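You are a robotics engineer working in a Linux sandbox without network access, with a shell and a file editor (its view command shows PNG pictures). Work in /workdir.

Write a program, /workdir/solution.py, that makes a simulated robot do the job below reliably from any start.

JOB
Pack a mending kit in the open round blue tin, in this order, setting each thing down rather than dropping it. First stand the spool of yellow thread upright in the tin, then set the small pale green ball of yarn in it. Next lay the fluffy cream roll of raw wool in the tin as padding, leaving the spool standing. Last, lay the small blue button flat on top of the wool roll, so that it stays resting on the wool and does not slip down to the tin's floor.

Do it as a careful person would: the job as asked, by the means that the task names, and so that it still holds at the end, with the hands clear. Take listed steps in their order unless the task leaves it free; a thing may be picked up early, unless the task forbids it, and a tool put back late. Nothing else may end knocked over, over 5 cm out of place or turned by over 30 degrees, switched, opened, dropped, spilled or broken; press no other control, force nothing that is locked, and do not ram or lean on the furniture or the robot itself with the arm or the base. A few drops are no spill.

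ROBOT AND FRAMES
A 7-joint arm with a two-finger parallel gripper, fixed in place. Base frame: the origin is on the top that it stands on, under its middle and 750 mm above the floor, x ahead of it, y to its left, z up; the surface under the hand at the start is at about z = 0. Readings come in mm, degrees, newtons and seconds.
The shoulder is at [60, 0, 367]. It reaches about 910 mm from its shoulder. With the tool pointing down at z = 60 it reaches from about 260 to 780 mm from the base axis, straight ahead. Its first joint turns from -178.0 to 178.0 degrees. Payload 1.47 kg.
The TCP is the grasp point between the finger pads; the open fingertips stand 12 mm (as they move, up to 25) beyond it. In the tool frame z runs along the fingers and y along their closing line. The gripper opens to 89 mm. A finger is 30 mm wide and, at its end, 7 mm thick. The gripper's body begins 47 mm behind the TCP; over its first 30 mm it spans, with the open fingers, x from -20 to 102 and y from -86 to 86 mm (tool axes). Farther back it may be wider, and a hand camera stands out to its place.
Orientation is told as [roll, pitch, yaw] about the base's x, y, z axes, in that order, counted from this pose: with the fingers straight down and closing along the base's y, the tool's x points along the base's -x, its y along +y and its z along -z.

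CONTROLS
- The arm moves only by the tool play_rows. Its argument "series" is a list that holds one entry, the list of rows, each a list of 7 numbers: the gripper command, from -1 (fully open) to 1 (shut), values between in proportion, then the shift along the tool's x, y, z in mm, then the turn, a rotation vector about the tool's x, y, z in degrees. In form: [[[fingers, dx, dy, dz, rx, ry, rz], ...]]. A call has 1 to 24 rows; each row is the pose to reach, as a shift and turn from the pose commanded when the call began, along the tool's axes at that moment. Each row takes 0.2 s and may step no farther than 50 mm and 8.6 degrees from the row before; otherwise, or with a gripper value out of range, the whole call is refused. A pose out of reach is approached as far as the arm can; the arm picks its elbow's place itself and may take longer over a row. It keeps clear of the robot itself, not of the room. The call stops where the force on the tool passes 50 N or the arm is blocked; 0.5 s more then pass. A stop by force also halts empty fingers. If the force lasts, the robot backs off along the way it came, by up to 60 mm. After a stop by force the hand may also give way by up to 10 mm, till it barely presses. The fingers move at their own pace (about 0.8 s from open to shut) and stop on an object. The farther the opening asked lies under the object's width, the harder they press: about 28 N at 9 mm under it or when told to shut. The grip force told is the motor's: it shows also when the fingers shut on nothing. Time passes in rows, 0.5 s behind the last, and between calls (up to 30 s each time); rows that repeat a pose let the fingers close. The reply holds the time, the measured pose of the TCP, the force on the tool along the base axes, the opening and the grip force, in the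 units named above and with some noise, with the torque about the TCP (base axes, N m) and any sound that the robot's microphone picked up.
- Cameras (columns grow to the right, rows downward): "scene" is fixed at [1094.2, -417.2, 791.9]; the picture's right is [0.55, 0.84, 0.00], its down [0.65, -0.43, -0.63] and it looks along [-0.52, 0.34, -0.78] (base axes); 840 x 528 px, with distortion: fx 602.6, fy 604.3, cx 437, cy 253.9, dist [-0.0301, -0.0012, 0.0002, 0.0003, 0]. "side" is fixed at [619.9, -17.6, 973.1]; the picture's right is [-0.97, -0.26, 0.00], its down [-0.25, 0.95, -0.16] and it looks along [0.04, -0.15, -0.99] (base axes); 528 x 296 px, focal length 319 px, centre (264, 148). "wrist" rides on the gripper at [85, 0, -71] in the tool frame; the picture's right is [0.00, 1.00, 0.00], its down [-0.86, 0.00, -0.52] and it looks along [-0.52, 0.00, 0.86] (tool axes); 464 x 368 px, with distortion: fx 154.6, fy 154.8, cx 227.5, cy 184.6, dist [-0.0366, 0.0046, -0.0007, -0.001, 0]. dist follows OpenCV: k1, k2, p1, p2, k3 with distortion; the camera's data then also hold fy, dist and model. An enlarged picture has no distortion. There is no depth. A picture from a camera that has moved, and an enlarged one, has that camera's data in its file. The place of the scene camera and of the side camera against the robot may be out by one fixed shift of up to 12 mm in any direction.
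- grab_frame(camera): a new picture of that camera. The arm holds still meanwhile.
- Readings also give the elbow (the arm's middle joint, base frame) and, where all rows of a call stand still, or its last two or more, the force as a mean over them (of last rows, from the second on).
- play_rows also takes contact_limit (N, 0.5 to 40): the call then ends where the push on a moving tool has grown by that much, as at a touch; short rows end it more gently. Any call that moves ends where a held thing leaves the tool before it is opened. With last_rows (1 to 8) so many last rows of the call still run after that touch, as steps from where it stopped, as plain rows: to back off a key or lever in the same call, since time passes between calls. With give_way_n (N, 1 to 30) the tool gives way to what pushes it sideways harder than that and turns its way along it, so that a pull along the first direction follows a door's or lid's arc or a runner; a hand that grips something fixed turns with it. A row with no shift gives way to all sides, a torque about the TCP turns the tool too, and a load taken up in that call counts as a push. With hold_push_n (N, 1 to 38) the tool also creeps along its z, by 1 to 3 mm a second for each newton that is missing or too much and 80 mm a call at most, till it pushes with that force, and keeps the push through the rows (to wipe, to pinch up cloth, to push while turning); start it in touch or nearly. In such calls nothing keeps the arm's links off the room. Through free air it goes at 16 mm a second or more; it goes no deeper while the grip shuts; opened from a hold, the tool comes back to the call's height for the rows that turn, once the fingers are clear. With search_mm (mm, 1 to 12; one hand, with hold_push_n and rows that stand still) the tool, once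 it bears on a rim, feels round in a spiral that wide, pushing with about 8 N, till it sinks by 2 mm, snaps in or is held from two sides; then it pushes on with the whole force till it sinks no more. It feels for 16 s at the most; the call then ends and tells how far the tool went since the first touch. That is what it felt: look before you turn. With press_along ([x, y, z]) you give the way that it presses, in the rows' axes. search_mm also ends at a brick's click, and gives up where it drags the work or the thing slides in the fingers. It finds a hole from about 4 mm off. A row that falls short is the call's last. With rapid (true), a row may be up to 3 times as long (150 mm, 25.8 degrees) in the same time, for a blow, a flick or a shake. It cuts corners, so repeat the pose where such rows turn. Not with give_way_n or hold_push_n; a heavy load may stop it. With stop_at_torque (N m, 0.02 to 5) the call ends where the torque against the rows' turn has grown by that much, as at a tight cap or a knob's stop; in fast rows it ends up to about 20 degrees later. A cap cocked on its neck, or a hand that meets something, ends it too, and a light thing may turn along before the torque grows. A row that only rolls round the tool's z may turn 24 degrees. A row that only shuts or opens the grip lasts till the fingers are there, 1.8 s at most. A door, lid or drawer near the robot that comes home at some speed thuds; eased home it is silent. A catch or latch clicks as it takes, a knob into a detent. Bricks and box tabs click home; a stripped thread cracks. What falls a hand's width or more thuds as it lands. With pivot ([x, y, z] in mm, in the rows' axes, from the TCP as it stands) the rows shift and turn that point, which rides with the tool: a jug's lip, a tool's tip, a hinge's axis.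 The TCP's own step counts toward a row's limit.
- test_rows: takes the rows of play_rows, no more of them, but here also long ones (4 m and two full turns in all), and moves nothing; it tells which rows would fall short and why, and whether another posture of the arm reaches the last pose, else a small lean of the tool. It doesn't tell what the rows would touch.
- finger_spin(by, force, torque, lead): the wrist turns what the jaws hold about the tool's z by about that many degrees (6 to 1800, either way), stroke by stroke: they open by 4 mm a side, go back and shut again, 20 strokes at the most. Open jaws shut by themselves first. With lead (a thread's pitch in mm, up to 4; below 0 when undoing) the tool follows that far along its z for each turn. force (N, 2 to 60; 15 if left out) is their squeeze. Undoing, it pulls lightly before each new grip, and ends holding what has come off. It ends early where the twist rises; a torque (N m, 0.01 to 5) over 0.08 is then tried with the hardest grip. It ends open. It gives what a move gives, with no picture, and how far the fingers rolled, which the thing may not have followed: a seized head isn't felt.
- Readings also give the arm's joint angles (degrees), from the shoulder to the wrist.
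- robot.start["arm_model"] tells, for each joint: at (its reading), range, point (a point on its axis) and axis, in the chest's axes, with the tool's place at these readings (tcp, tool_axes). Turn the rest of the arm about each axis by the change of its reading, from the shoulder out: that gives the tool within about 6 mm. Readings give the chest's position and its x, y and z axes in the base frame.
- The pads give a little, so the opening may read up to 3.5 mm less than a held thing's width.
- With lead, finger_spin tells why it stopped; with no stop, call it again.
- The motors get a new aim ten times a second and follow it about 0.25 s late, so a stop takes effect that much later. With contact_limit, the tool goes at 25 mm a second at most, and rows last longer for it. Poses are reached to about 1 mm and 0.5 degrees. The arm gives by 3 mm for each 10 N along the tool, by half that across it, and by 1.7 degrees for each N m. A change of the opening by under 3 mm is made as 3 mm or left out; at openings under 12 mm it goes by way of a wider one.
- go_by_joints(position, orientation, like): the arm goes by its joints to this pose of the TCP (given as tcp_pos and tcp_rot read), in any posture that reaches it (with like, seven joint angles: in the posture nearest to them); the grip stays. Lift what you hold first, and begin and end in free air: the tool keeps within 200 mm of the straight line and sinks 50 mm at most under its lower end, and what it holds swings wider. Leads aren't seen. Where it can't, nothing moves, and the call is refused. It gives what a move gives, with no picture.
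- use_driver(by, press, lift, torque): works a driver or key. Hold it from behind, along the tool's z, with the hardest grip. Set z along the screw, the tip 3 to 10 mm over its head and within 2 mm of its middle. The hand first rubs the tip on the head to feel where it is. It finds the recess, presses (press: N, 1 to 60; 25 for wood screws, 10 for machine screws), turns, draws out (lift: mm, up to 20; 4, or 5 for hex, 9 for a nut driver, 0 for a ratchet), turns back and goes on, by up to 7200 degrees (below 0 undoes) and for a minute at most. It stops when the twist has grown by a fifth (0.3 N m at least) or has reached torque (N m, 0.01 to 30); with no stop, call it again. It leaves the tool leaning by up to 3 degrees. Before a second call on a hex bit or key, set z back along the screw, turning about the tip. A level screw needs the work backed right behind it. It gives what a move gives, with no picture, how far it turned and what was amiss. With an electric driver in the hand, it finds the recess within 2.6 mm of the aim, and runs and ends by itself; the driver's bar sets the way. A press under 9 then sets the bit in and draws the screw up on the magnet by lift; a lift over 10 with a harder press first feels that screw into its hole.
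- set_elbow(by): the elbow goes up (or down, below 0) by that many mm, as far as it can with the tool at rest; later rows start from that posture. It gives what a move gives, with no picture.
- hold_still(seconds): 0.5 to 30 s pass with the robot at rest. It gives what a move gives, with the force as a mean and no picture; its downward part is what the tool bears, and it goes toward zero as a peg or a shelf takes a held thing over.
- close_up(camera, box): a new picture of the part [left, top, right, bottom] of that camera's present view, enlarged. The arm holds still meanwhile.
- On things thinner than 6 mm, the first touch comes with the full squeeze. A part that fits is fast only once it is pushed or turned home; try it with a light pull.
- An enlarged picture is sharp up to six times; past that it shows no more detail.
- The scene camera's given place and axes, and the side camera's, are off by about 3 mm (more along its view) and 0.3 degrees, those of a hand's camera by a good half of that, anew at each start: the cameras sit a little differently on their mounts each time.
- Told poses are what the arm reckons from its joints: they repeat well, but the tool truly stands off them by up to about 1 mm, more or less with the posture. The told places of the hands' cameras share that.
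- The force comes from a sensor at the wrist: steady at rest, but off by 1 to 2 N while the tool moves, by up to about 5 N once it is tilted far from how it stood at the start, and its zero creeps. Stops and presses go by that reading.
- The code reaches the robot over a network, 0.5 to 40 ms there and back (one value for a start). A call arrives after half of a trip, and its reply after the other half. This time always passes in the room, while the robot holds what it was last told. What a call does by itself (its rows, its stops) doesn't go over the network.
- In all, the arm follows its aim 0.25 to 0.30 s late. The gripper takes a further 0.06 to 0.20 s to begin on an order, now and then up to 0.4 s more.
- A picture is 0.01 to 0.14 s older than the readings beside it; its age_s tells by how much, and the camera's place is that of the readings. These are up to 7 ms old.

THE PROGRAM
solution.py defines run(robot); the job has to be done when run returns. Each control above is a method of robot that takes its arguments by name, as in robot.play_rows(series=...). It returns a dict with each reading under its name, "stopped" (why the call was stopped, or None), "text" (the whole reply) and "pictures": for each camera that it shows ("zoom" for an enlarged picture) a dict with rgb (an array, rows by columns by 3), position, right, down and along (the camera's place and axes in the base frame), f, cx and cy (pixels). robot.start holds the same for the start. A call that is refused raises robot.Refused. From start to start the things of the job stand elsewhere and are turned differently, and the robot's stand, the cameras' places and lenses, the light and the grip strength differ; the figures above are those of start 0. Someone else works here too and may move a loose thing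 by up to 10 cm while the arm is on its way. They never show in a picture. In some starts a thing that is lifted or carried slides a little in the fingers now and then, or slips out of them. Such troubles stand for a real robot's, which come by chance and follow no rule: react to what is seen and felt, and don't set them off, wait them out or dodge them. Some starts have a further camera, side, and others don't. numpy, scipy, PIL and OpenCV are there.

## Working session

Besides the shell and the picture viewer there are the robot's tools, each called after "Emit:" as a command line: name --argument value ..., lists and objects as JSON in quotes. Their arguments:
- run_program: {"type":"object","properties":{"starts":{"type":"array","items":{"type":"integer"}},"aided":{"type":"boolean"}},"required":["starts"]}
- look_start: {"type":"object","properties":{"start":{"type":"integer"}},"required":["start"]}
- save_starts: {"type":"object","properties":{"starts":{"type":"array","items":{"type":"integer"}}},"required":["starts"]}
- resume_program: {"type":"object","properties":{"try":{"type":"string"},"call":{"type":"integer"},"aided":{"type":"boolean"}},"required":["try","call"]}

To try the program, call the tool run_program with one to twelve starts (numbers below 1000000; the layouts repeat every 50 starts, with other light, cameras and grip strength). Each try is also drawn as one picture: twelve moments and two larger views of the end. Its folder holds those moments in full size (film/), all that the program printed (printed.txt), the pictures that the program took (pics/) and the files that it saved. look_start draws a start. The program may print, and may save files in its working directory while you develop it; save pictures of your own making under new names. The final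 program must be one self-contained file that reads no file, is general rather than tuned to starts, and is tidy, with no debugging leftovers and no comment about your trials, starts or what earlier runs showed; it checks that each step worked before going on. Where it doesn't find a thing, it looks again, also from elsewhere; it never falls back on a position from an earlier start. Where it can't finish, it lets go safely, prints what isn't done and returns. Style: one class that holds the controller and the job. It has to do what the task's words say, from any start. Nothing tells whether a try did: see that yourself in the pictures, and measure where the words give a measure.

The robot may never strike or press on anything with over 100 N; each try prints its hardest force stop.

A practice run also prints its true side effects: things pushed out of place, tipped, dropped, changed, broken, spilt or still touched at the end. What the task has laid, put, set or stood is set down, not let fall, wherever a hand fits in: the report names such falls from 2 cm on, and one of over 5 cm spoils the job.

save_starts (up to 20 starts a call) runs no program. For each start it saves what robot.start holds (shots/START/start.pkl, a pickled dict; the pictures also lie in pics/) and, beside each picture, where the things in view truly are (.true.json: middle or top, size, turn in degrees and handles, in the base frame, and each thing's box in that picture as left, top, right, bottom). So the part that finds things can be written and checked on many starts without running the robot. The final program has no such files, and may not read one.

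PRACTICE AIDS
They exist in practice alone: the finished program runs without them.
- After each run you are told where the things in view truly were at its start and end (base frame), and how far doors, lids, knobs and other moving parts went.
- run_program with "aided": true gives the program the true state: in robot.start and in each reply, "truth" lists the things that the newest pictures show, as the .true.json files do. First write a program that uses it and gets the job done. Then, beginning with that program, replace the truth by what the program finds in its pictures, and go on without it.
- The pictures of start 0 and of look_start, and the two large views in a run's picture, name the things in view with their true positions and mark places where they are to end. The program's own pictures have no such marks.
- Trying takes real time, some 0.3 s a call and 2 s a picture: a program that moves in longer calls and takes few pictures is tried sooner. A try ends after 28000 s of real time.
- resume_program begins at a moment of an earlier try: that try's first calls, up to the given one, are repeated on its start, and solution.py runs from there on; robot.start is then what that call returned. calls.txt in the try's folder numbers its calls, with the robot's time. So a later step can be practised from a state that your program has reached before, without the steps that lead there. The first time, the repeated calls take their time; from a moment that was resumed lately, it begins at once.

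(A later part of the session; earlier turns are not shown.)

```bash
cd /workdir; cat dev/part_v.py dev/part_c.py dev/part_d.py
```

```text
    # ------------------------------------------------------------------ finding things in a picture

    def from_above(self, picture, layers, middle, half, step=1.0):
        """A picture's layers on a level grid around a point (x to the right, y down), and what of it is in view."""
        grid = np.array([[step, 0, middle[0] - half], [0, step, middle[1] - half], [0, 0, 1]])
        warp, size = self.plane_map(picture, middle[2]) @ grid, (2 * round(half / step) + 1,) * 2
        fineness = step * picture["f"] / np.linalg.norm(middle - picture["position"])
        flags = cv2.INTER_LINEAR | cv2.WARP_INVERSE_MAP
        smooth = cv2.GaussianBlur(layers, (0, 0), max(0.4 * fineness, 0.3))
        in_view = cv2.warpPerspective(np.ones(layers.shape[:2], np.float32), warp, size, flags=flags) > 0.99
        rows, columns = np.ogrid[:size[0], :size[1]]
        in_view &= warp[2, 0] * columns + warp[2, 1] * rows + warp[2, 2] > 0
        return cv2.warpPerspective(smooth, warp, size, flags=flags, borderMode=cv2.BORDER_REPLICATE), in_view

    @staticmethod
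    def offsets(length, width, yaw, margin):
        """For the pixels round a bar with round ends, the step from its middle line, as complex numbers."""
        span = np.arange(-int(length / 2 + margin), int(length / 2 + margin) + 1)
        pixels, along = span + 1j * span[:, None], np.exp(1j * np.radians(yaw))
        return pixels - along * np.clip((pixels / along).real, (width - length) / 2, (length - width) / 2)

    def mean_in(self, layer, length, width, yaw=0.0):
        """The mean of a layer in a disc or a bar about each pixel."""
        inside = np.abs(self.offsets(length, width, yaw, 0)) <= width / 2
        return cv2.filter2D(layer, -1, inside / inside.sum())

    @staticmethod
    def slopes(layer, blur):
        """A layer's gradient, as complex numbers."""
        layer = cv2.GaussianBlur(layer, (0, 0), blur)
        return (cv2.Sobel(layer, -1, 1, 0) + 1j * cv2.Sobel(layer, -1, 0, 1)) / 8

    def outline_fit(self, slopes, faint, length, width, yaw=0.0, give=1.0, power=1):
        """The share of an outline about each pixel along which a layer falls off outward.

        With power 2 the slopes are squared ones, and an edge counts whichever way it falls.
        """
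        offsets = self.offsets(length, width, yaw, 3 * give)
        weights = np.exp(-((np.abs(offsets) - width / 2) / give) ** 2 / 2)
        kernel = weights / weights.sum() * np.exp(1j * power * np.angle(-offsets))
        field = slopes / (np.abs(slopes) + faint ** power)
        return sum(cv2.filter2D(np.float32(part(field)), -1, part(kernel), borderType=cv2.BORDER_CONSTANT)
                   for part in (np.real, np.imag))

    @staticmethod
    def summit(before, middle, after):
        """Where the parabola through three values is highest, in steps from the middle one."""
        return np.clip((after - before) / (2 * (2 * middle - before - after) + 1e-9), -0.5, 0.5)

    def peaks(self, scores, count, spacing):
        """The best few peaks of a map, as their pixel and their place (x, y) from its middle."""
        scores = scores.copy()
        for _ in range(count):
            row, column = np.add(np.unravel_index(scores[1:-1, 1:-1].argmax(), np.subtract(scores.shape, 2)), 1)
            around = scores[row - 1:row + 2, column - 1:column + 2]
            place = np.array([column + self.summit(*around[1]), row + self.summit(*around[:, 1]), 0])
            yield (row, column), place - len(scores) // 2 * LEVEL
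            cv2.circle(scores, (int(column), int(row)), spacing, -1, -1)

    def spot_tin(self, picture, near, reach, least=0.6):
        """Where a picture shows at least some share of a rim of the tin's size, or None."""
        step = 2.0 if reach > 200 else 1.0
        logs = np.log(np.float32(picture["rgb"]) + 10)
        logs, in_view = self.from_above(picture, logs, near * LEVEL + TIN_HEIGHT * UP, reach + 110, step)
        slopes = (self.slopes(logs, 0.8) ** 2).sum(axis=2) * in_view
        fit = self.outline_fit(slopes, 0.05, 2 * TIN_RADIUS / step, 2 * TIN_RADIUS / step, give=0.8, power=2)
        pixel, place = next(self.peaks(fit, 1, 0))
        return near * LEVEL + step * place if fit[pixel] > least else None

    def layers(self, picture, middle, half):
        """The logarithms of red, green and blue, and the roughness, on a level grid of a millimetre."""
        logs = np.log(np.float32(picture["rgb"]) + 10)
        green = cv2.GaussianBlur(logs[..., 1], (0, 0), 0.7)
        rough = np.abs(green - cv2.GaussianBlur(green, (0, 0), 2))
        layers, in_view = self.from_above(picture, np.dstack([logs, rough]), middle, half)
        return (*np.moveaxis(layers, 2, 0).copy(), in_view)

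    @staticmethod
    def ramp(value, poor, good):
        return np.clip((value - poor) / (good - poor), 0, 1)

    def match_spool(self, red, green, blue, rough):
        """A disc with a hole in its middle."""
        slopes = self.slopes(green, 0.7) ** 2 + self.slopes(blue, 0.7) ** 2
        hole = self.mean_in(blue, 20, 20) - self.mean_in(blue, 4, 4)
        return [self.outline_fit(slopes, 0.04, 28, 28, give=0.7, power=2) * self.ramp(hole, -0.1, 0.15)]

    def match_ball(self, red, green, blue, rough):
        """A pale disc that is greener than anything around it, and drawn out where it is seen from the side."""
        greenness = 2 * green - 1.25 * red - 0.75 * blue
        ring = np.uint8(np.abs(np.abs(self.offsets(0, 0, 0, 31)) - 30) < 1)
        greener = self.mean_in(greenness, 26, 26) - cv2.dilate(self.mean_in(greenness, 10, 10), ring)
        pale = self.mean_in(self.ramp(np.abs(green - blue) + 2 * np.abs(red - green), 1.0, 0.7), 36, 36)
        slopes = self.slopes(4 * green - 3 * red, 1.3)
        weight = self.ramp(pale, 0.6, 0.94) * self.ramp(greener, -0.08, 0.05)
        return [self.outline_fit(slopes, 0.04, length, 41, yaw, give=1.2) * weight
                for length, yaw in ((41, 0), (47, 0), (47, 45), (47, 90), (47, 135))]

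    def match_wool(self, red, green, blue, rough):
        """A pale bar that is rougher and less red than what lies around it, at each of eighteen turns."""
        fibres = cv2.medianBlur(np.uint8(255 * self.ramp(np.log(rough + 0.01), -4.6, -2.3)), 15) / np.float32(255)
        slopes = self.slopes(np.minimum(green - red, -0.25) + fibres, 1.5)
        pale = self.ramp(self.mean_in(red - blue, 30, 30), 1.2, 0.65)
        return [self.outline_fit(slopes, 0.02, 100, 51, yaw, give=2) * pale for yaw in range(0, 180, 10)]

    def match_button(self, red, green, blue, rough):
        """A blue disc."""
        outline = self.outline_fit(self.slopes(blue - red, 0.8), 0.08, 22, 22, give=0.8)
        return [outline * self.ramp(self.mean_in(blue - red, 20, 20), -0.3, 0.2)]

    def has_yellow_thread(self, picture, foot):
        """Whether a picture shows yellow on a standing spool's side."""
        front = foot + 11 * self.unit(self.heading(picture["position"] - foot))
        pixels = [self.plane_map(picture, front[2] + z) @ [*front[:2], 1] for z in range(6, 23, 4)]
        colours = [cv2.getRectSubPix(picture["rgb"], (1, 1), pixel[:2] / pixel[2])[0, 0] for pixel in pixels]
        red, green, blue = np.log(np.float32(colours) + 30).T
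        return np.count_nonzero(np.minimum(red, green) - blue - 1.5 * np.abs(red - green - 0.15) > 0.5) > 1

    def sightings(self, name, picture, near, reach):
        """The few places within reach of a point at which a picture may show a thing, the likeliest first."""
        middle = near + OUTLINE_HEIGHT[name] * UP
        *layers, in_view = self.layers(picture, middle, reach + 55)
        fits = np.array(getattr(self, "match_" + name)(*layers))
        scores = fits.max(axis=0) * in_view * (np.abs(self.offsets(0, 0, 0, reach + 55)) <= reach)
        found = []
        for pixel, place in self.peaks(scores, 4, 25):
            if scores[pixel] > 0.75 * LIKENESS[name]:
                inside, sight = self.in_tin(near + place), picture["position"] - middle - place
                at = near + place + sight / sight[2] * ((max(near[2], TIN_FLOOR) if inside else 0) - near[2])
                turns = fits[(slice(None), *pixel)]
                best = turns.argmax()
                yaw = 180 / len(turns) * (best + self.summit(*turns.take(best + np.arange(-1, 2), mode="wrap")))
                alike = scores[pixel] > LIKENESS[name] and (name != "spool" or self.has_yellow_thread(picture, at))
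                found.append(dict(at=at, yaw=yaw, sure=inside or alike))
        return sorted(found, key=lambda thing: not thing["sure"])[:3]

    def spot(self, name, picture, near, reach):
        """The likeliest sighting of a thing, or None."""
        return next(iter(self.sightings(name, picture, near, reach)), None)

    # ------------------------------------------------------------------ choosing grips and places

    def grip_option(self, name, thing, cost, point, axes, gap, yaw, tilt):
        """A grip at a pose, with its cost and the balls (its load) that cover the thing once it is held."""
        _, width, height = SIZE[name]
        centres = [13 * UP, 30 * UP] if name == "spool" else [height / 2 * UP]
        if name == "wool":
            centres += [centres[0] + s * self.unit(thing["yaw"]) for s in (-29, -15, 15, 29)]
        load = [[*axes.T @ (thing["at"] + c - point), 0, 0, 0, width / 2] for c in centres]
        load = [[x, abs(y), *rest] for x, y, *rest in load]
        roll = self.wrapped(yaw - self.outward(point))
        cost += (tilt / (22 if tilt > 0 else 15)) ** 2 + abs(roll) / 200
        cost += 4 * sum(self.apart(point, failed["point"]) < 15 and np.abs(axes - failed["axes"]).max() < 0.3
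                        for failed in self.failed_grips)
        foot = self.tilted(yaw, tilt).T @ (thing["at"] - point) * [1, 0, 1]
        return dict(name=name, cost=cost, point=point, axes=axes, gap=gap, roll=roll, tilt=tilt, foot=foot,
                    parts=self.hand(gap), load=np.array(load, np.float32))

    def pinch_point(self, spot, axes, gap, above, bite):
        """The TCP at which the pads stop `above` a spot and are centred on it `bite` higher up."""
        sign = 1 if axes[2, 0] >= 0 else -1
        slope = max(abs(axes[2, 0] / axes[2, 2]), 1e-3)
        inset = (min(bite / slope, 30 * np.hypot(1, slope) - bite * slope) - bite * slope) / 2
        corner = axes @ [-15 * sign, 0, self.tip(gap)]
        return spot - corner - sign * inset * self.unit(self.heading(axes[:, 0])) + above * UP

    def wool_grips(self, thing):
        """The ways to take the wool roll across its width."""
        for flip, skew, tilt, sideways, shift, room in itertools.product(
                (0, 180), (0, -10, 10, -20, 20, -30, 30), (0, 8, 16, 24, 30, 36, 42), (0, -8, 8),
                (-14, 0, 8, 16), (20, 12)):
            yaw = thing["yaw"] + flip + skew
            gap = 39 / np.cos(np.radians(skew)) + 32 * np.tan(np.radians(abs(skew))) + room
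            axes = self.tilted(yaw, tilt, sideways)
            point = self.pinch_point(thing["at"] + shift * self.unit(yaw - skew), axes, 39, 2 + abs(sideways) / 2, 9)
            # A tilted hand only fits into the tin if little of the roll sticks out ahead of it.
            cost = ((shift - 0.4 * tilt) / 9) ** 2 + (skew / 14) ** 2 + abs(sideways) / 2 + (20 - room) / 5
            if abs(self.wrapped(yaw - self.outward(thing["at"]))) <= 160:
                yield self.grip_option("wool", thing, cost, point, axes, gap, yaw, tilt)

    def round_grips(self, name, thing):
        """The ways to take a round thing, from any side."""
        at, tilts = thing["at"], [tilt for tilt in TILTS if tilt >= LEAST_TILT[name]]
        for yaw, tilt in itertools.product(self.outward(at) + np.arange(-160, 161, 8), tilts):
            axes = self.tilted(yaw, tilt)
            if name == "button":
                choices = [((34 - gap) ** 2 / 12, self.pinch_point(at, axes, 22, 0, 1.4), gap) for gap in (34, 30, 27)]
            elif name == "ball":
                choices = [((52 - gap) / 4, self.pinch_point(at, axes, 25, 3, 11), gap) for gap in (52, 45)]
            else:
                # The nearer the pads' corners are to the spool's top, the farther the hand reaches.
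                bites = ((0, 4, 4), (1, 7, 11), (3, 9, 17), (12, 11, 19.5), (30, 12.5, 22))
                choices = [(cost + (44 - gap) / 4, at + 41 * UP - axes @ [x * np.clip(tilt / 30, -1, 1), 0, z], gap)
                           for cost, x, z in bites for gap in (44, 38)]
            for cost, point, gap in choices:
                yield self.grip_option(name, thing, cost, point, axes, gap, yaw, tilt)

    def spots(self, name):
        """Where a thing could go, and with which yaw of the hand, each with a cost."""
        if name == "button":
            wool = self.packed["wool"]
            for shift, flip, skew in itertools.product((0, -7, 7, -14, 14), (0, 180), range(-90, 90, 15)):
                spot = wool["at"] + shift * self.unit(wool["yaw"]) + SIZE["wool"][2] * UP
                yield spot, wool["yaw"] + flip + skew, abs(shift) / 3 + abs(skew) / 15
            return
        out, best = self.outward(self.tin), self.beside(self.tin, *BEST_SPOT[name])
        for x, y in itertools.product(range(-144, 145, 12), repeat=2):
            spot = best + [x, y, TIN_FLOOR]
            if self.apart(spot, self.tin) < TIN_RADIUS - 25:
                for roll in range(-150, 151, 15):
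                    crosswise = 4 * abs(np.sin(np.radians(roll))) if name == "wool" else 0
                    yield spot, out + roll, np.hypot(x, y) / 8 + crosswise

    def places(self):
        """All the ways to set the held thing down at the tilt at which it was taken."""
        held, shut = self.held, self.state["finger_gap"]
        gap = max(shut, SIZE[held["name"]][1]) + 10
        parts = np.vstack([self.hand(gap), self.hand(shut)[:2], held["load"]])
        for spot, yaw, cost in self.spots(held["name"]):
            roll = self.wrapped(yaw - self.outward(self.tin))
            if abs(roll) <= 160:
                axes = self.tilted(yaw, held["tilt"])
                yield dict(cost=cost + abs(roll - held["roll"]) / 200, point=spot - axes @ held["foot"], axes=axes,
                           gap=gap, parts=parts, load=held["load"], spot=spot, yaw=yaw)

    # ------------------------------------------------------------------ looking for things

    def look_at(self, point, yaw, back, height):
        """A wide picture of a point from some way behind it."""
        self.look_down(point * LEVEL - back * self.unit(yaw) + height * UP, yaw)
        return self.wide_photo()

    def find_tin(self):
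        """Find the tin where the fixed cameras show it, or else by looking all around."""
        around = [SHOULDER + 560 * self.unit(angle) for angle in (0, -35, -70, 35, 70)]
        leads = [self.spot_tin(picture, around[0], 450) for camera, picture in self.robot.start["pictures"].items()
                 if camera != "wrist"]
        for lead in [lead for lead in leads if lead is not None] + around:
            self.overview = self.look_at(lead, self.outward(lead), 150, SEARCH_HEIGHT)
            tin = self.spot_tin(self.overview, lead, 260)
            if tin is not None:
                return tin
        raise RuntimeError("the tin was not found")

    def true_up_camera(self):
        """Measure the tin from two opposite sides; half of the difference is the camera's own error."""
        places = []
        for turn in (80, -100):
            picture = self.look_at(self.tin, self.outward(self.tin) + turn, 120, VIEW_HEIGHT + 20)
            places.append(self.spot_tin(picture, self.tin, 20))
        if all(place is not None for place in places) and self.apart(*places) < 20:
            self.lens_error = np.array([picture["right"], picture["down"]]) @ (places[1] - places[0]) / 2
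            self.tin = np.mean(places, axis=0)

    def sees_past_tin(self, lens, point):
        """Whether the tin's wall leaves the sight of a point on the table, or on the tin's floor, free."""
        sight = np.linspace(point, point + (lens - point) * TIN_HEIGHT / lens[2], 10)
        return np.abs(self.apart(sight, self.tin) - TIN_RADIUS).min() > 16

    def study(self, name, guess, recentre=True):
        """Look closely at where a thing should be; if it is near there, map what stands around it."""
        out = self.outward(guess)
        steps = [(-110, 0), (-70, 70), (-70, -70), (-170, 0), (0, 90), (0, -90)]
        if name != "spool":  # a spool's thread only shows from the side
            steps += [(-40, 0), (0, 0), (20, 0)]
        lenses = [self.beside(guess, *step) + VIEW_HEIGHT * UP for step in steps]
        for lens in sorted(lenses, key=lambda lens: not self.sees_past_tin(lens, guess))[:4]:
            wide = self.look_at(lens, out, 0, VIEW_HEIGHT)
            for rough in self.sightings(name, wide, guess * LEVEL, 130):
                close = self.photo_of(rough["at"], 85)
                thing = self.spot(name, close, rough["at"], 15)
                if thing and thing["sure"]:
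                    if recentre and self.apart(thing["at"], guess) > 40:
                        return self.study(name, thing["at"], False) or self.study(name, guess, False)
                    self.map_clutter(name, thing, wide, close)
                    return thing
        return None

    def leads(self, name):
        """Places to look for a thing: where it was last, and what looks like it in views from all around the tin."""
        if name in self.last_seen:
            yield self.last_seen[name]
        yield from (thing["at"] for thing in self.sightings(name, self.overview, self.tin, 400))
        for step in ((0, 0), (190, -60), (50, -220), (90, 200), (210, -240), (250, 120), (-130, -120), (-130, 150)):
            middle = self.beside(self.tin, *step)
            picture = self.look_at(middle, self.outward(middle), 150, SEARCH_HEIGHT)
            yield from (thing["at"] for thing in self.sightings(name, picture, middle, 400))

    def find(self, name):
        """Follow up the leads to a thing until a close look shows it."""
        tried = []
        for lead in self.leads(name):
            if all(self.apart(lead, place) > 30 for place in tried):
                tried.append(lead)
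                thing = self.study(name, lead)
                if thing:
                    return thing
        raise RuntimeError(f"the {name} was not found")

    def in_place(self, name, thing):
        """Whether a thing is as the job wants it."""
        if name != "button":
            return self.in_tin(thing["at"])
        wool = self.packed.get("wool")
        return bool(wool) and all(abs((thing["at"] - wool["at"]) @ self.unit(wool["yaw"] + turn)) < most
                                  for turn, most in ((0, 30), (90, 11)))

    def inspect(self):
        """Measure the tin and what is in it, and strike off whatever is not as it should be."""
        tin = self.spot_tin(self.look_at(self.tin, self.outward(self.tin), 130, VIEW_HEIGHT), self.tin, 130)
        self.tin = self.find_tin() if tin is None else tin
        picture = self.photo_of(self.tin + 20 * UP, 105)
        for name in [name for name in STEPS if name in self.packed]:
            floor = TIN_FLOOR + (SIZE["wool"][2] if name == "button" else 0)
            thing = self.spot(name, picture, self.tin + floor * UP, 90)
            if thing and self.in_place(name, thing):
                self.packed[name] = thing
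            else:
                self.last_seen[name] = (thing or self.packed[name])["at"]
                del self.packed[name]

    # ------------------------------------------------------------------ the job

    def holding(self):
        """Whether the fingers still stand as wide as the thing that they took."""
        if not self.held:
            return False
        least, most = HELD_GAP[self.held["name"]]
        return least < self.state["finger_gap"] < most

    def approach(self, way):
        """Bring the open fingers down a way in, as far as the camera still sees the thing; False if stopped."""
        self.set_gap(way["gap"])
        if not self.travel(way["corners"][-1], way["axes"]):
            return False
        self.way = way
        lens = way["axes"] @ LENS
        hover = max(way["point"][2] + 40, SIZE[way["name"]][2] + np.hypot(*lens[:2]) - lens[2])
        return self.follow(hover, step=5, rest=3, contact_limit=4.0)

    def grasp(self, way):
        """Go down the last part of a way, shut the fingers and lift a little; False if nothing is in them."""
        point = way["point"]
        if not self.follow(point[2] + 5, step=3, rest=1, contact_limit=4.0):
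            return False
        if way["name"] == "button":
            touch = self.touch_down(point, way["axes"], 4)
            if touch is None or touch > point[2] + 3:
                return False
            point = point * LEVEL + (touch + 0.2) * UP
            self.move(point, way["axes"], rest=2)
        elif not self.move(point, way["axes"], step=1.5, rest=2, contact_limit=4.0):
            return False
        self.fingers(0)
        self.held = way
        if self.holding():
            self.follow(point[2] + 12, step=4)
        return self.holding()

    def pick(self, name, thing):
        """Take a thing by the best grip there is room for; False if that failed or the thing has been moved."""
        seen_twice = name in self.last_seen and self.apart(self.last_seen[name], thing["at"]) < 5
        self.last_seen[name] = thing["at"]
        grips = self.wool_grips(thing) if name == "wool" else self.round_grips(name, thing)
        way = self.best_way(grips, self.obstacles())
        if not way and seen_twice:
            raise RuntimeError(f"the {name} is out of reach")
        if not way or way["least"] < -4:
            return False
        arrived = self.approach(way)
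        if arrived and not (seen_twice or self.spot(name, self.photo_of(thing["at"], 60), thing["at"], 10)):
            return False
        if not (arrived and self.grasp(way)):
            self.failed_grips.append(way)
        return self.holding()

    def carry(self, way):
        """Carry the held thing over to another way down, as low as there is room; False if it is lost."""
        height = SAFE_HEIGHT
        if self.way:
            parts = np.vstack([self.hand(self.state["finger_gap"]), way["load"]])
            cloud = np.vstack(self.obstacles())
            for level in np.arange(way["point"][2] + 125, SAFE_HEIGHT, 25):
                route = self.route(*((self.on_way(end, level), end["axes"]) for end in (self.way, way)), 15)
                if all(self.clearance(*pose, parts, cloud) > 15 and self.spare_reach(*pose) > 3 for pose in route):
                    height = level
                    break
            if not self.follow(height):
                return False
            self.way = None
        if not self.move(self.on_way(way, height), way["axes"], step=25, rest=3):
            return False
        self.way = way
        return self.holding()

    def set_down(self, way, early):
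        """Lower the held thing until it touches, and let go; False if it does not, or over `early` too high."""
        point = way["point"]
        if not self.follow(point[2] + 45):
            return False
        self.follow(point[2] + 14, step=3, contact_limit=3.0)
        touch = self.touch_down(point, way["axes"], 10)
        if touch is None or touch > point[2] + early or not self.holding():
            return False
        self.held = None
        self.fingers(way["gap"])
        self.follow(touch + 30, step=5)
        return True

    def tin_stays(self):
        """Whether the hand camera shows the tin where it was measured."""
        tin = self.spot_tin(self.photo_of(self.tin + TIN_HEIGHT * UP, 150), self.tin, 110, least=0.3)
        return tin is not None and self.apart(tin, self.tin) < 10

    def put(self, name):
        """Set the held thing in its place; after a failure, look at the tin again."""
        seen_twice = False
        for _ in range(4):
            if name == "button" and "wool" not in self.packed:
                return
            way = self.best_way(self.places(), self.obstacles(without="wool" if name == "button" else None), keep=15)
            if not way or way["least"] < -3:
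                return
            if self.carry(way) and (seen_twice or self.tin_stays()) and self.set_down(way, 16 if seen_twice else 6):
                self.packed[name] = dict(at=way["spot"], yaw=way["yaw"])
            if not self.holding():
                return
            tin = self.tin
            self.inspect()
            seen_twice = self.apart(tin, self.tin) < 5

    def free_hand(self):
        """Set what is still held back where it was taken, or open the fingers if it is gone."""
        if self.holding():
            self.failed_grips.append(self.held)
            self.rise()
            if not (self.carry(self.held) and self.set_down(self.held, 40)) and self.holding():
                raise RuntimeError(f"the {self.held['name']} could not be set down")
        if self.held:
            self.last_seen[self.held["name"]] = self.pose()[0] * LEVEL
            self.fingers(self.held["gap"])
            self.held = None

    def pack(self, name):
        """One try at one step of the job."""
        thing = self.find(name)
        if self.in_place(name, thing):
            self.packed[name] = thing
            return
        picked = self.pick(name, thing)
        if picked:
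            self.put(name)
        self.free_hand()
        if picked:
            self.inspect()

    def run(self):
        """Do the steps in their order, going back to any that a look into the tin shows undone."""
        tries = dict.fromkeys(STEPS, 0)
        try:
            self.tin = self.find_tin()
            self.true_up_camera()
            while len(self.packed) < len(STEPS):
                name = next(name for name in STEPS if name not in self.packed)
                tries[name] += 1
                if tries[name] > 7:
                    raise RuntimeError(f"too many tries with the {name}")
                self.pack(name)
        except (RuntimeError, self.robot.Refused) as trouble:
            print("Stopped:", trouble)
            with contextlib.suppress(RuntimeError, self.robot.Refused):
                self.free_hand()
        self.rise()
        for name, step in STEPS.items():
            if name not in self.packed:
                print("Not done:", step)


def run(robot):
    MendingKit(robot).run()
```

Emit:
run_program --starts '[64,66,68,69,71,72,74,76,77,78,79,80]'

```text
start 64: the program ran to its end; ended at 327 s after 180 calls; force stops 0; side effects: none; picture: runs/029_start64/film.png
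truly, at the start (base frame, mm): thread spool middle [632.0, 484.0, 22.0], turned 68.0 degrees; bobbin tin middle [420.0, 430.0, 43.0], turned 0.0 degrees; small green yarn ball middle [272.0, 649.0, 14.0]; roll of raw wool middle [643.0, 355.0, 11.0], turned -106.0 degrees; button middle [659.0, 274.0, 2.0], turned 90.0 degrees; sanding block middle [320.0, 290.0, 15.0], turned 4.0 degrees; warp thread middle [78.0, 425.0, 23.0]; warp thread middle [73.0, 426.0, 23.0]; warp thread middle [67.0, 428.0, 23.0]; warp thread middle [63.0, 429.0, 23.0]; warp thread middle [57.0, 430.0, 23.0]; warp thread middle [52.0, 432.0, 23.0]; warp thread middle [46.0, 433.0, 23.0]; warp thread middle [42.0, 434.0, 23.0]; warp thread middle [36.0, 436.0, 23.0]; warp thread middle [31.0, 437.0, 23.0]
truly, at the end (base frame, mm): thread spool middle [374.0, 463.0, 26.0], turned -160.0 degrees; bobbin tin middle [420.0, 430.0, 43.0], turned 0.0 degrees; small green yarn ball middle [445.0, 397.0, 18.0]; roll of raw wool middle [438.0, 460.0, 15.0], turned 50.0 degrees; button middle [439.0, 458.0, 27.0], turned 84.0 degrees; sanding block middle [320.0, 290.0, 15.0], turned 4.0 degrees; waxing sponge middle [470.0, 290.0, 14.0]; wide shed stick middle [385.0, 195.0, 4.0], turned 0.0 degrees; warp thread middle [78.0, 425.0, 23.0]; warp thread middle [73.0, 426.0, 23.0]; warp thread middle [67.0, 428.0, 23.0]; warp thread middle [63.0, 429.0, 23.0]; white skein middle [318.0, 597.0, 19.0]; warp thread middle [57.0, 430.0, 23.0]; thread spool middle [590.0, 435.0, 22.0], turned 0.0 degrees; warp thread middle [52.0, 432.0, 23.0]
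truly, parts that move: licker-in roller turns from 0 (shut) to 360 (open) degrees: 0 at the start, 0 to 0 on the way, 0 at the end; drum carder crank turns from 0 (shut) to 360 (open) degrees: 0 at the start, 0 to 0 on the way, 0 at the end

start 66: the program ran to its end; ended at 335 s after 184 calls; force stops 0; side effects: none; picture: runs/029_start66/film.png
truly, at the start (base frame, mm): thread spool middle [658.0, 459.0, 22.0], turned 127.0 degrees; bobbin tin middle [420.0, 430.0, 43.0], turned 0.0 degrees; small green yarn ball middle [272.0, 649.0, 14.0]; roll of raw wool middle [631.0, 354.0, 11.0], turned 91.0 degrees; button middle [628.0, 272.0, 2.0], turned 46.0 degrees; warp thread middle [78.0, 425.0, 23.0]; warp thread middle [73.0, 426.0, 23.0]; warp thread middle [67.0, 428.0, 23.0]; warp thread middle [63.0, 429.0, 23.0]; warp thread middle [57.0, 430.0, 23.0]; warp thread middle [52.0, 432.0, 23.0]; warp thread middle [46.0, 433.0, 23.0]; warp thread middle [42.0, 434.0, 23.0]; warp thread middle [36.0, 436.0, 23.0]; warp thread middle [31.0, 437.0, 23.0]; warp thread middle [25.0, 435.0, 23.0]
truly, at the end (base frame, mm): thread spool middle [364.0, 463.0, 26.0], turned -64.0 degrees; bobbin tin middle [420.0, 430.0, 43.0], turned 0.0 degrees; small green yarn ball middle [458.0, 389.0, 18.0]; roll of raw wool middle [435.0, 446.0, 15.0], turned 50.0 degrees; button middle [435.0, 445.0, 27.0], turned 70.0 degrees; sanding block middle [320.0, 290.0, 15.0], turned 4.0 degrees; waxing sponge middle [470.0, 290.0, 14.0]; wide shed stick middle [385.0, 195.0, 4.0], turned 0.0 degrees; warp thread middle [78.0, 425.0, 23.0]; warp thread middle [73.0, 426.0, 23.0]; warp thread middle [67.0, 428.0, 23.0]; warp thread middle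 [63.0, 429.0, 23.0]; white skein middle [318.0, 597.0, 19.0]; warp thread middle [57.0, 430.0, 23.0]; thread spool middle [590.0, 435.0, 22.0], turned 0.0 degrees; warp thread middle [52.0, 432.0, 23.0]
truly, parts that move: licker-in roller turns from 0 (shut) to 360 (open) degrees: 0 at the start, 0 to 0 on the way, 0 at the end; drum carder crank turns from 0 (shut) to 360 (open) degrees: 0 at the start, 0 to 0 on the way, 0 at the end

start 68: the program ran to its end; ended at 369 s after 207 calls; force stops 0; side effects: none; picture: runs/029_start68/film.png
truly, at the start (base frame, mm): thread spool middle [668.0, 485.0, 22.0], turned 40.0 degrees; bobbin tin middle [470.0, 430.0, 43.0], turned 0.0 degrees; small green yarn ball middle [322.0, 649.0, 14.0]; roll of raw wool middle [657.0, 271.0, 11.0], turned 40.0 degrees; button middle [634.0, 179.0, 2.0], turned 161.0 degrees; warp thread middle [128.0, 425.0, 23.0]; warp thread middle [123.0, 426.0, 23.0]; warp thread middle [117.0, 428.0, 23.0]; warp thread middle [113.0, 429.0, 23.0]; warp thread middle [107.0, 430.0, 23.0]; warp thread middle [102.0, 432.0, 23.0]; warp thread middle [96.0, 433.0, 23.0]; warp thread middle [92.0, 434.0, 23.0]; warp thread middle [86.0, 436.0, 23.0]; warp thread middle [81.0, 437.0, 23.0]; warp thread middle [75.0, 435.0, 23.0]
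truly, at the end (base frame, mm): thread spool middle [425.0, 467.0, 26.0], turned 95.0 degrees; bobbin tin middle [470.0, 430.0, 43.0], turned 0.0 degrees; small green yarn ball middle [493.0, 397.0, 18.0]; roll of raw wool middle [485.0, 457.0, 15.0], turned 46.0 degrees; button middle [484.0, 455.0, 27.0], turned -167.0 degrees; sanding block middle [370.0, 290.0, 15.0], turned 4.0 degrees; wide shed stick middle [435.0, 195.0, 4.0], turned 0.0 degrees; waxing sponge middle [520.0, 290.0, 14.0]; warp thread middle [128.0, 425.0, 23.0]; warp thread middle [123.0, 426.0, 23.0]; warp thread middle [117.0, 428.0, 23.0]; warp thread middle [113.0, 429.0, 23.0]; warp thread middle [107.0, 430.0, 23.0]; warp thread middle [102.0, 432.0, 23.0]; white skein middle [368.0, 597.0, 19.0]; warp thread middle [96.0, 433.0, 23.0]
truly, parts that move: licker-in roller turns from 0 (shut) to 360 (open) degrees: 0 at the start, 0 to 0 on the way, 0 at the end; drum carder crank turns from 0 (shut) to 360 (open) degrees: 0 at the start, 0 to 0 on the way, 0 at the end

start 69: the program ran to its end; ended at 338 s after 182 calls; force stops 0; side effects: none; picture: runs/029_start69/film.png
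truly, at the start (base frame, mm): thread spool middle [668.0, 485.0, 22.0], turned 40.0 degrees; bobbin tin middle [470.0, 430.0, 43.0], turned 0.0 degrees; small green yarn ball middle [322.0, 649.0, 14.0]; roll of raw wool middle [676.0, 347.0, 11.0], turned -179.0 degrees; button middle [705.0, 286.0, 2.0], turned 39.0 degrees; weaving loom middle [44.0, 506.0, 13.0], turned -104.0 degrees; warp thread middle [81.0, 437.0, 23.0]; warp thread middle [86.0, 436.0, 23.0]; warp thread middle [92.0, 434.0, 23.0]; warp thread middle [75.0, 435.0, 23.0]; warp thread middle [96.0, 433.0, 23.0]; warp thread middle [102.0, 432.0, 23.0]; warp thread middle [107.0, 430.0, 23.0]; warp thread middle [69.0, 432.0, 23.0]; warp thread middle [113.0, 429.0, 23.0]; warp thread middle [117.0, 428.0, 23.0]
truly, at the end (base frame, mm): thread spool middle [427.0, 466.0, 26.0], turned 145.0 degrees; bobbin tin middle [470.0, 430.0, 43.0], turned 0.0 degrees; small green yarn ball middle [503.0, 399.0, 18.0]; roll of raw wool middle [494.0, 453.0, 15.0], turned -134.0 degrees; button middle [499.0, 456.0, 27.0], turned 37.0 degrees; sanding block middle [370.0, 290.0, 15.0], turned 4.0 degrees; wide shed stick middle [435.0, 195.0, 4.0], turned 0.0 degrees; waxing sponge middle [520.0, 290.0, 14.0]; warp thread middle [128.0, 425.0, 23.0]; warp thread middle [123.0, 426.0, 23.0]; warp thread middle [117.0, 428.0, 23.0]; warp thread middle [113.0, 429.0, 23.0]; warp thread middle [107.0, 430.0, 23.0]; warp thread middle [102.0, 432.0, 23.0]; white skein middle [368.0, 597.0, 19.0]; warp thread middle [96.0, 433.0, 23.0]
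truly, parts that move: licker-in roller turns from 0 (shut) to 360 (open) degrees: 0 at the start, 0 to 0 on the way, 0 at the end; drum carder crank turns from 0 (shut) to 360 (open) degrees: 0 at the start, 0 to 0 on the way, 0 at the end

start 71: the program ran to its end; ended at 324 s after 181 calls; force stops 0; side effects: none; picture: runs/029_start71/film.png
truly, at the start (base frame, mm): thread spool middle [668.0, 485.0, 22.0], turned 40.0 degrees; bobbin tin middle [470.0, 430.0, 43.0], turned 0.0 degrees; small green yarn ball middle [322.0, 649.0, 14.0]; roll of raw wool middle [716.0, 256.0, 11.0], turned 48.0 degrees; button middle [616.0, 229.0, 2.0], turned -63.0 degrees; wide shed stick middle [435.0, 195.0, 4.0], turned 0.0 degrees; waxing sponge middle [520.0, 290.0, 14.0]; sanding block middle [370.0, 290.0, 15.0], turned 4.0 degrees; thread spool middle [640.0, 435.0, 22.0], turned 0.0 degrees; licker-in roller middle [878.0, 336.0, 79.0], turned to 0.0 degrees (shut 0.0, open 360.0)
truly, at the end (base frame, mm): thread spool middle [424.0, 467.0, 26.0], turned 145.0 degrees; bobbin tin middle [470.0, 430.0, 43.0], turned 0.0 degrees; small green yarn ball middle [503.0, 386.0, 18.0]; roll of raw wool middle [498.0, 446.0, 15.0], turned 46.0 degrees; button middle [497.0, 445.0, 27.0], turned -37.0 degrees; sanding block middle [370.0, 290.0, 15.0], turned 4.0 degrees; wide shed stick middle [435.0, 195.0, 4.0], turned 0.0 degrees; waxing sponge middle [520.0, 290.0, 14.0]; warp thread middle [128.0, 425.0, 23.0]; warp thread middle [123.0, 426.0, 23.0]; warp thread middle [117.0, 428.0, 23.0]; warp thread middle [113.0, 429.0, 23.0]; warp thread middle [107.0, 430.0, 23.0]; warp thread middle [102.0, 432.0, 23.0]; warp thread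 middle [96.0, 433.0, 23.0]; white skein middle [368.0, 597.0, 19.0]
truly, parts that move: licker-in roller turns from 0 (shut) to 360 (open) degrees: 0 at the start, 0 to 0 on the way, 0 at the end; drum carder crank turns from 0 (shut) to 360 (open) degrees: 0 at the start, 0 to 0 on the way, 0 at the end

start 72: the program ran to its end; ended at 347 s after 182 calls; force stops 0; side effects: none; picture: runs/029_start72/film.png
truly, at the start (base frame, mm): thread spool middle [667.0, 453.0, 22.0], turned -122.0 degrees; bobbin tin middle [420.0, 430.0, 43.0], turned 0.0 degrees; small green yarn ball middle [272.0, 649.0, 14.0]; roll of raw wool middle [661.0, 361.0, 11.0], turned 17.0 degrees; button middle [609.0, 163.0, 2.0], turned 19.0 degrees; sanding block middle [320.0, 290.0, 15.0], turned 4.0 degrees; waxing sponge middle [470.0, 290.0, 14.0]; wide shed stick middle [385.0, 195.0, 4.0], turned 0.0 degrees; thread spool middle [590.0, 435.0, 22.0], turned 0.0 degrees; white skein middle [318.0, 597.0, 19.0]; thread spool middle [590.0, 535.0, 22.0], turned 80.0 degrees; thick straw skein middle [444.0, 633.0, 27.0]; warp thread middle [78.0, 425.0, 23.0]; warp thread middle [73.0, 426.0, 23.0]; warp thread middle [67.0, 428.0, 23.0]; warp thread middle [63.0, 429.0, 23.0]
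truly, at the end (base frame, mm): thread spool middle [373.0, 463.0, 26.0], turned 42.0 degrees; bobbin tin middle [420.0, 430.0, 43.0], turned 0.0 degrees; small green yarn ball middle [456.0, 390.0, 18.0]; roll of raw wool middle [437.0, 448.0, 15.0], turned 34.0 degrees; button middle [438.0, 449.0, 27.0], turned 35.0 degrees; sanding block middle [320.0, 290.0, 15.0], turned 4.0 degrees; waxing sponge middle [470.0, 290.0, 14.0]; wide shed stick middle [385.0, 195.0, 4.0], turned 0.0 degrees; warp thread middle [78.0, 425.0, 23.0]; warp thread middle [73.0, 426.0, 23.0]; warp thread middle [67.0, 428.0, 23.0]; warp thread middle [63.0, 429.0, 23.0]; white skein middle [318.0, 597.0, 19.0]; warp thread middle [57.0, 430.0, 23.0]; warp thread middle [52.0, 432.0, 23.0]; thread spool middle [590.0, 435.0, 22.0], turned 0.0 degrees
truly, parts that move: licker-in roller turns from 0 (shut) to 360 (open) degrees: 0 at the start, 0 to 0 on the way, 0 at the end; drum carder crank turns from 0 (shut) to 360 (open) degrees: 0 at the start, 0 to 0 on the way, 0 at the end

start 74: the program ran to its end; ended at 387 s after 215 calls; force stops 0; side effects: none; picture: runs/029_start74/film.png
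truly, at the start (base frame, mm): thread spool middle [700.0, 479.0, 22.0], turned 113.0 degrees; bobbin tin middle [470.0, 430.0, 43.0], turned 0.0 degrees; small green yarn ball middle [322.0, 649.0, 14.0]; roll of raw wool middle [697.0, 359.0, 11.0], turned 105.0 degrees; button middle [689.0, 174.0, 2.0], turned -141.0 degrees; warp thread middle [128.0, 425.0, 23.0]; warp thread middle [123.0, 426.0, 23.0]; warp thread middle [117.0, 428.0, 23.0]; warp thread middle [113.0, 429.0, 23.0]; warp thread middle [107.0, 430.0, 23.0]; warp thread middle [102.0, 432.0, 23.0]; warp thread middle [96.0, 433.0, 23.0]; warp thread middle [92.0, 434.0, 23.0]; warp thread middle [86.0, 436.0, 23.0]; warp thread middle [81.0, 437.0, 23.0]; warp thread middle [75.0, 435.0, 23.0]
truly, at the end (base frame, mm): thread spool middle [438.0, 466.0, 26.0], turned -147.0 degrees; bobbin tin middle [470.0, 430.0, 43.0], turned 0.0 degrees; small green yarn ball middle [505.0, 386.0, 18.0]; roll of raw wool middle [501.0, 445.0, 15.0], turned 36.0 degrees; button middle [500.0, 444.0, 27.0], turned -119.0 degrees; sanding block middle [370.0, 290.0, 15.0], turned 4.0 degrees; wide shed stick middle [435.0, 195.0, 4.0], turned 0.0 degrees; waxing sponge middle [520.0, 290.0, 14.0]; warp thread middle [128.0, 425.0, 23.0]; warp thread middle [123.0, 426.0, 23.0]; warp thread middle [117.0, 428.0, 23.0]; warp thread middle [113.0, 429.0, 23.0]; warp thread middle [107.0, 430.0, 23.0]; warp thread middle [102.0, 432.0, 23.0]; white skein middle [368.0, 597.0, 19.0]; warp thread middle [96.0, 433.0, 23.0]
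truly, parts that move: licker-in roller turns from 0 (shut) to 360 (open) degrees: 0 at the start, 0 to 0 on the way, 0 at the end; drum carder crank turns from 0 (shut) to 360 (open) degrees: 0 at the start, 0 to 0 on the way, 0 at the end

start 76: the program ran to its end; ended at 289 s after 166 calls; force stops 0; side effects: none; picture: runs/029_start76/film.png
truly, at the start (base frame, mm): thread spool middle [668.0, 485.0, 22.0], turned 40.0 degrees; bobbin tin middle [470.0, 430.0, 43.0], turned 0.0 degrees; small green yarn ball middle [322.0, 649.0, 14.0]; roll of raw wool middle [678.0, 212.0, 11.0], turned -11.0 degrees; button middle [648.0, 289.0, 2.0], turned 118.0 degrees; sanding block middle [370.0, 290.0, 15.0], turned 4.0 degrees; wide shed stick middle [435.0, 195.0, 4.0], turned 0.0 degrees; waxing sponge middle [520.0, 290.0, 14.0]; warp thread middle [128.0, 425.0, 23.0]; warp thread middle [123.0, 426.0, 23.0]; warp thread middle [117.0, 428.0, 23.0]; warp thread middle [113.0, 429.0, 23.0]; warp thread middle [107.0, 430.0, 23.0]; warp thread middle [102.0, 432.0, 23.0]; warp thread middle [96.0, 433.0, 23.0]; warp thread middle [92.0, 434.0, 23.0]
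truly, at the end (base frame, mm): thread spool middle [426.0, 467.0, 26.0], turned 146.0 degrees; bobbin tin middle [470.0, 430.0, 43.0], turned 0.0 degrees; small green yarn ball middle [504.0, 387.0, 18.0]; roll of raw wool middle [678.0, 212.0, 11.0], turned -11.0 degrees; button middle [648.0, 289.0, 2.0], turned 118.0 degrees; warp thread middle [128.0, 425.0, 23.0]; warp thread middle [123.0, 426.0, 23.0]; warp thread middle [117.0, 428.0, 23.0]; warp thread middle [113.0, 429.0, 23.0]; warp thread middle [107.0, 430.0, 23.0]; warp thread middle [102.0, 432.0, 23.0]; warp thread middle [96.0, 433.0, 23.0]; warp thread middle [92.0, 434.0, 23.0]; sanding block middle [370.0, 290.0, 15.0], turned 4.0 degrees; warp thread middle [86.0, 436.0, 23.0]; warp thread middle [81.0, 437.0, 23.0]
truly, parts that move: licker-in roller turns from 0 (shut) to 360 (open) degrees: 0 at the start, 0 to 0 on the way, 0 at the end; drum carder crank turns from 0 (shut) to 360 (open) degrees: 0 at the start, 0 to 0 on the way, 0 at the end
Stopped: the ball was not found
Not done: set the green yarn ball in the tin
Not done: lay the wool roll in the tin
Not done: lay the blue button on the wool

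start 77: the program ran to its end; ended at 388 s after 261 calls; force stops 0; side effects: none; picture: runs/029_start77/film.png
truly, at the start (base frame, mm): thread spool middle [618.0, 485.0, 22.0], turned 40.0 degrees; bobbin tin middle [420.0, 430.0, 43.0], turned 0.0 degrees; small green yarn ball middle [272.0, 649.0, 14.0]; roll of raw wool middle [648.0, 270.0, 11.0], turned 39.0 degrees; button middle [679.0, 380.0, 2.0], turned -66.0 degrees; grooved heddle bar middle [-38.0, 383.0, 31.0], turned -104.0 degrees; warp thread middle [12.0, 429.0, 23.0]; warp thread middle [6.0, 426.0, 23.0]; warp thread middle [19.0, 432.0, 23.0]; warp thread middle [25.0, 435.0, 23.0]; warp thread middle [0.0, 427.0, 23.0]; warp thread middle [36.0, 436.0, 23.0]; warp thread middle [31.0, 437.0, 23.0]; warp thread middle [42.0, 434.0, 23.0]; warp thread middle [46.0, 433.0, 23.0]; warp thread middle [52.0, 432.0, 23.0]
truly, at the end (base frame, mm): thread spool middle [371.0, 453.0, 26.0], turned -26.0 degrees; bobbin tin middle [420.0, 430.0, 43.0], turned 0.0 degrees; small green yarn ball middle [456.0, 401.0, 18.0]; roll of raw wool middle [435.0, 456.0, 15.0], turned 50.0 degrees; button middle [434.0, 455.0, 27.0], turned -40.0 degrees; sanding block middle [320.0, 290.0, 15.0], turned 4.0 degrees; wide shed stick middle [385.0, 195.0, 4.0], turned 0.0 degrees; waxing sponge middle [470.0, 290.0, 14.0]; warp thread middle [78.0, 425.0, 23.0]; warp thread middle [73.0, 426.0, 23.0]; warp thread middle [67.0, 428.0, 23.0]; warp thread middle [63.0, 429.0, 23.0]; white skein middle [318.0, 597.0, 19.0]; warp thread middle [57.0, 430.0, 23.0]; warp thread middle [52.0, 432.0, 23.0]; thread spool middle [590.0, 435.0, 22.0], turned 0.0 degrees
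truly, parts that move: licker-in roller turns from 0 (shut) to 360 (open) degrees: 0 at the start, 0 to 0 on the way, 0 at the end; drum carder crank turns from 0 (shut) to 360 (open) degrees: 0 at the start, 0 to 0 on the way, 0 at the end

start 78: the program ran to its end; ended at 318 s after 180 calls; force stops 0; side effects: none; picture: runs/029_start78/film.png
truly, at the start (base frame, mm): thread spool middle [735.0, 467.0, 22.0], turned 169.0 degrees; bobbin tin middle [520.0, 430.0, 43.0], turned 0.0 degrees; small green yarn ball middle [372.0, 649.0, 14.0]; roll of raw wool middle [736.0, 300.0, 11.0], turned 18.0 degrees; button middle [765.0, 208.0, 2.0], turned 135.0 degrees; wide shed stick middle [485.0, 195.0, 4.0], turned 0.0 degrees; sanding block middle [420.0, 290.0, 15.0], turned 4.0 degrees; waxing sponge middle [570.0, 290.0, 14.0]
truly, at the end (base frame, mm): thread spool middle [491.0, 470.0, 26.0], turned -108.0 degrees; bobbin tin middle [520.0, 430.0, 43.0], turned 0.0 degrees; small green yarn ball middle [552.0, 384.0, 18.0]; roll of raw wool middle [549.0, 445.0, 15.0], turned 28.0 degrees; button middle [548.0, 445.0, 27.0], turned 131.0 degrees; sanding block middle [420.0, 290.0, 15.0], turned 4.0 degrees; wide shed stick middle [485.0, 195.0, 4.0], turned 0.0 degrees; waxing sponge middle [570.0, 290.0, 14.0]; warp thread middle [178.0, 425.0, 23.0]; warp thread middle [173.0, 426.0, 23.0]; warp thread middle [167.0, 428.0, 23.0]; warp thread middle [163.0, 429.0, 23.0]; warp thread middle [157.0, 430.0, 23.0]; warp thread middle [152.0, 432.0, 23.0]; warp thread middle [146.0, 433.0, 23.0]; white skein middle [418.0, 597.0, 19.0]
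truly, parts that move: licker-in roller turns from 0 (shut) to 360 (open) degrees: 0 at the start, 0 to 0 on the way, 0 at the end; drum carder crank turns from 0 (shut) to 360 (open) degrees: 0 at the start, 0 to 0 on the way, 0 at the end

start 79: the program ran to its end; ended at 259 s after 140 calls; force stops 0; side effects: none; picture: runs/029_start79/film.png
truly, at the start (base frame, mm): thread spool middle [668.0, 485.0, 22.0], turned 40.0 degrees; bobbin tin middle [470.0, 430.0, 43.0], turned 0.0 degrees; small green yarn ball middle [322.0, 649.0, 14.0]; roll of raw wool middle [707.0, 272.0, 11.0], turned 130.0 degrees; button middle [638.0, 376.0, 2.0], turned -131.0 degrees; wide shed stick middle [435.0, 195.0, 4.0], turned 0.0 degrees; waxing sponge middle [520.0, 290.0, 14.0]; sanding block middle [370.0, 290.0, 15.0], turned 4.0 degrees
truly, at the end (base frame, mm): thread spool middle [425.0, 466.0, 26.0], turned 146.0 degrees; bobbin tin middle [470.0, 430.0, 43.0], turned 0.0 degrees; small green yarn ball middle [503.0, 386.0, 18.0]; roll of raw wool middle [707.0, 272.0, 11.0], turned 130.0 degrees; button middle [638.0, 376.0, 2.0], turned -131.0 degrees; warp thread middle [128.0, 425.0, 23.0]; warp thread middle [123.0, 426.0, 23.0]; warp thread middle [117.0, 428.0, 23.0]; warp thread middle [113.0, 429.0, 23.0]; warp thread middle [107.0, 430.0, 23.0]; warp thread middle [102.0, 432.0, 23.0]; warp thread middle [96.0, 433.0, 23.0]; warp thread middle [92.0, 434.0, 23.0]; sanding block middle [370.0, 290.0, 15.0], turned 4.0 degrees; warp thread middle [86.0, 436.0, 23.0]; warp thread middle [81.0, 437.0, 23.0]
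truly, parts that move: licker-in roller turns from 0 (shut) to 360 (open) degrees: 0 at the start, 0 to 0 on the way, 0 at the end; drum carder crank turns from 0 (shut) to 360 (open) degrees: 0 at the start, 0 to 0 on the way, 0 at the end
Stopped: the ball was not found
Not done: set the green yarn ball in the tin
Not done: lay the wool roll in the tin
Not done: lay the blue button on the wool

start 80: the program ran to its end; ended at 335 s after 180 calls; force stops 0; side effects: none; picture: runs/029_start80/film.png
truly, at the start (base frame, mm): thread spool middle [706.0, 457.0, 22.0], turned 164.0 degrees; bobbin tin middle [470.0, 430.0, 43.0], turned 0.0 degrees; small green yarn ball middle [322.0, 649.0, 14.0]; roll of raw wool middle [685.0, 166.0, 11.0], turned 76.0 degrees; button middle [613.0, 278.0, 2.0], turned 101.0 degrees; wide shed stick middle [435.0, 195.0, 4.0], turned 0.0 degrees
truly, at the end (base frame, mm): thread spool middle [411.0, 468.0, 26.0], turned -27.0 degrees; bobbin tin middle [470.0, 430.0, 43.0], turned 0.0 degrees; small green yarn ball middle [501.0, 400.0, 18.0]; roll of raw wool middle [485.0, 457.0, 15.0], turned 47.0 degrees; button middle [484.0, 456.0, 27.0], turned 121.0 degrees; sanding block middle [370.0, 290.0, 15.0], turned 4.0 degrees; wide shed stick middle [435.0, 195.0, 4.0], turned 0.0 degrees; waxing sponge middle [520.0, 290.0, 14.0]; warp thread middle [128.0, 425.0, 23.0]; warp thread middle [123.0, 426.0, 23.0]; warp thread middle [117.0, 428.0, 23.0]; warp thread middle [113.0, 429.0, 23.0]; warp thread middle [107.0, 430.0, 23.0]; warp thread middle [102.0, 432.0, 23.0]; warp thread middle [96.0, 433.0, 23.0]; white skein middle [368.0, 597.0, 19.0]
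truly, parts that move: licker-in roller turns from 0 (shut) to 360 (open) degrees: 0 at the start, 0 to 0 on the way, 0 at the end; drum carder crank turns from 0 (shut) to 360 (open) degrees: 0 at the start, 0 to 0 on the way, 0 at the end
```

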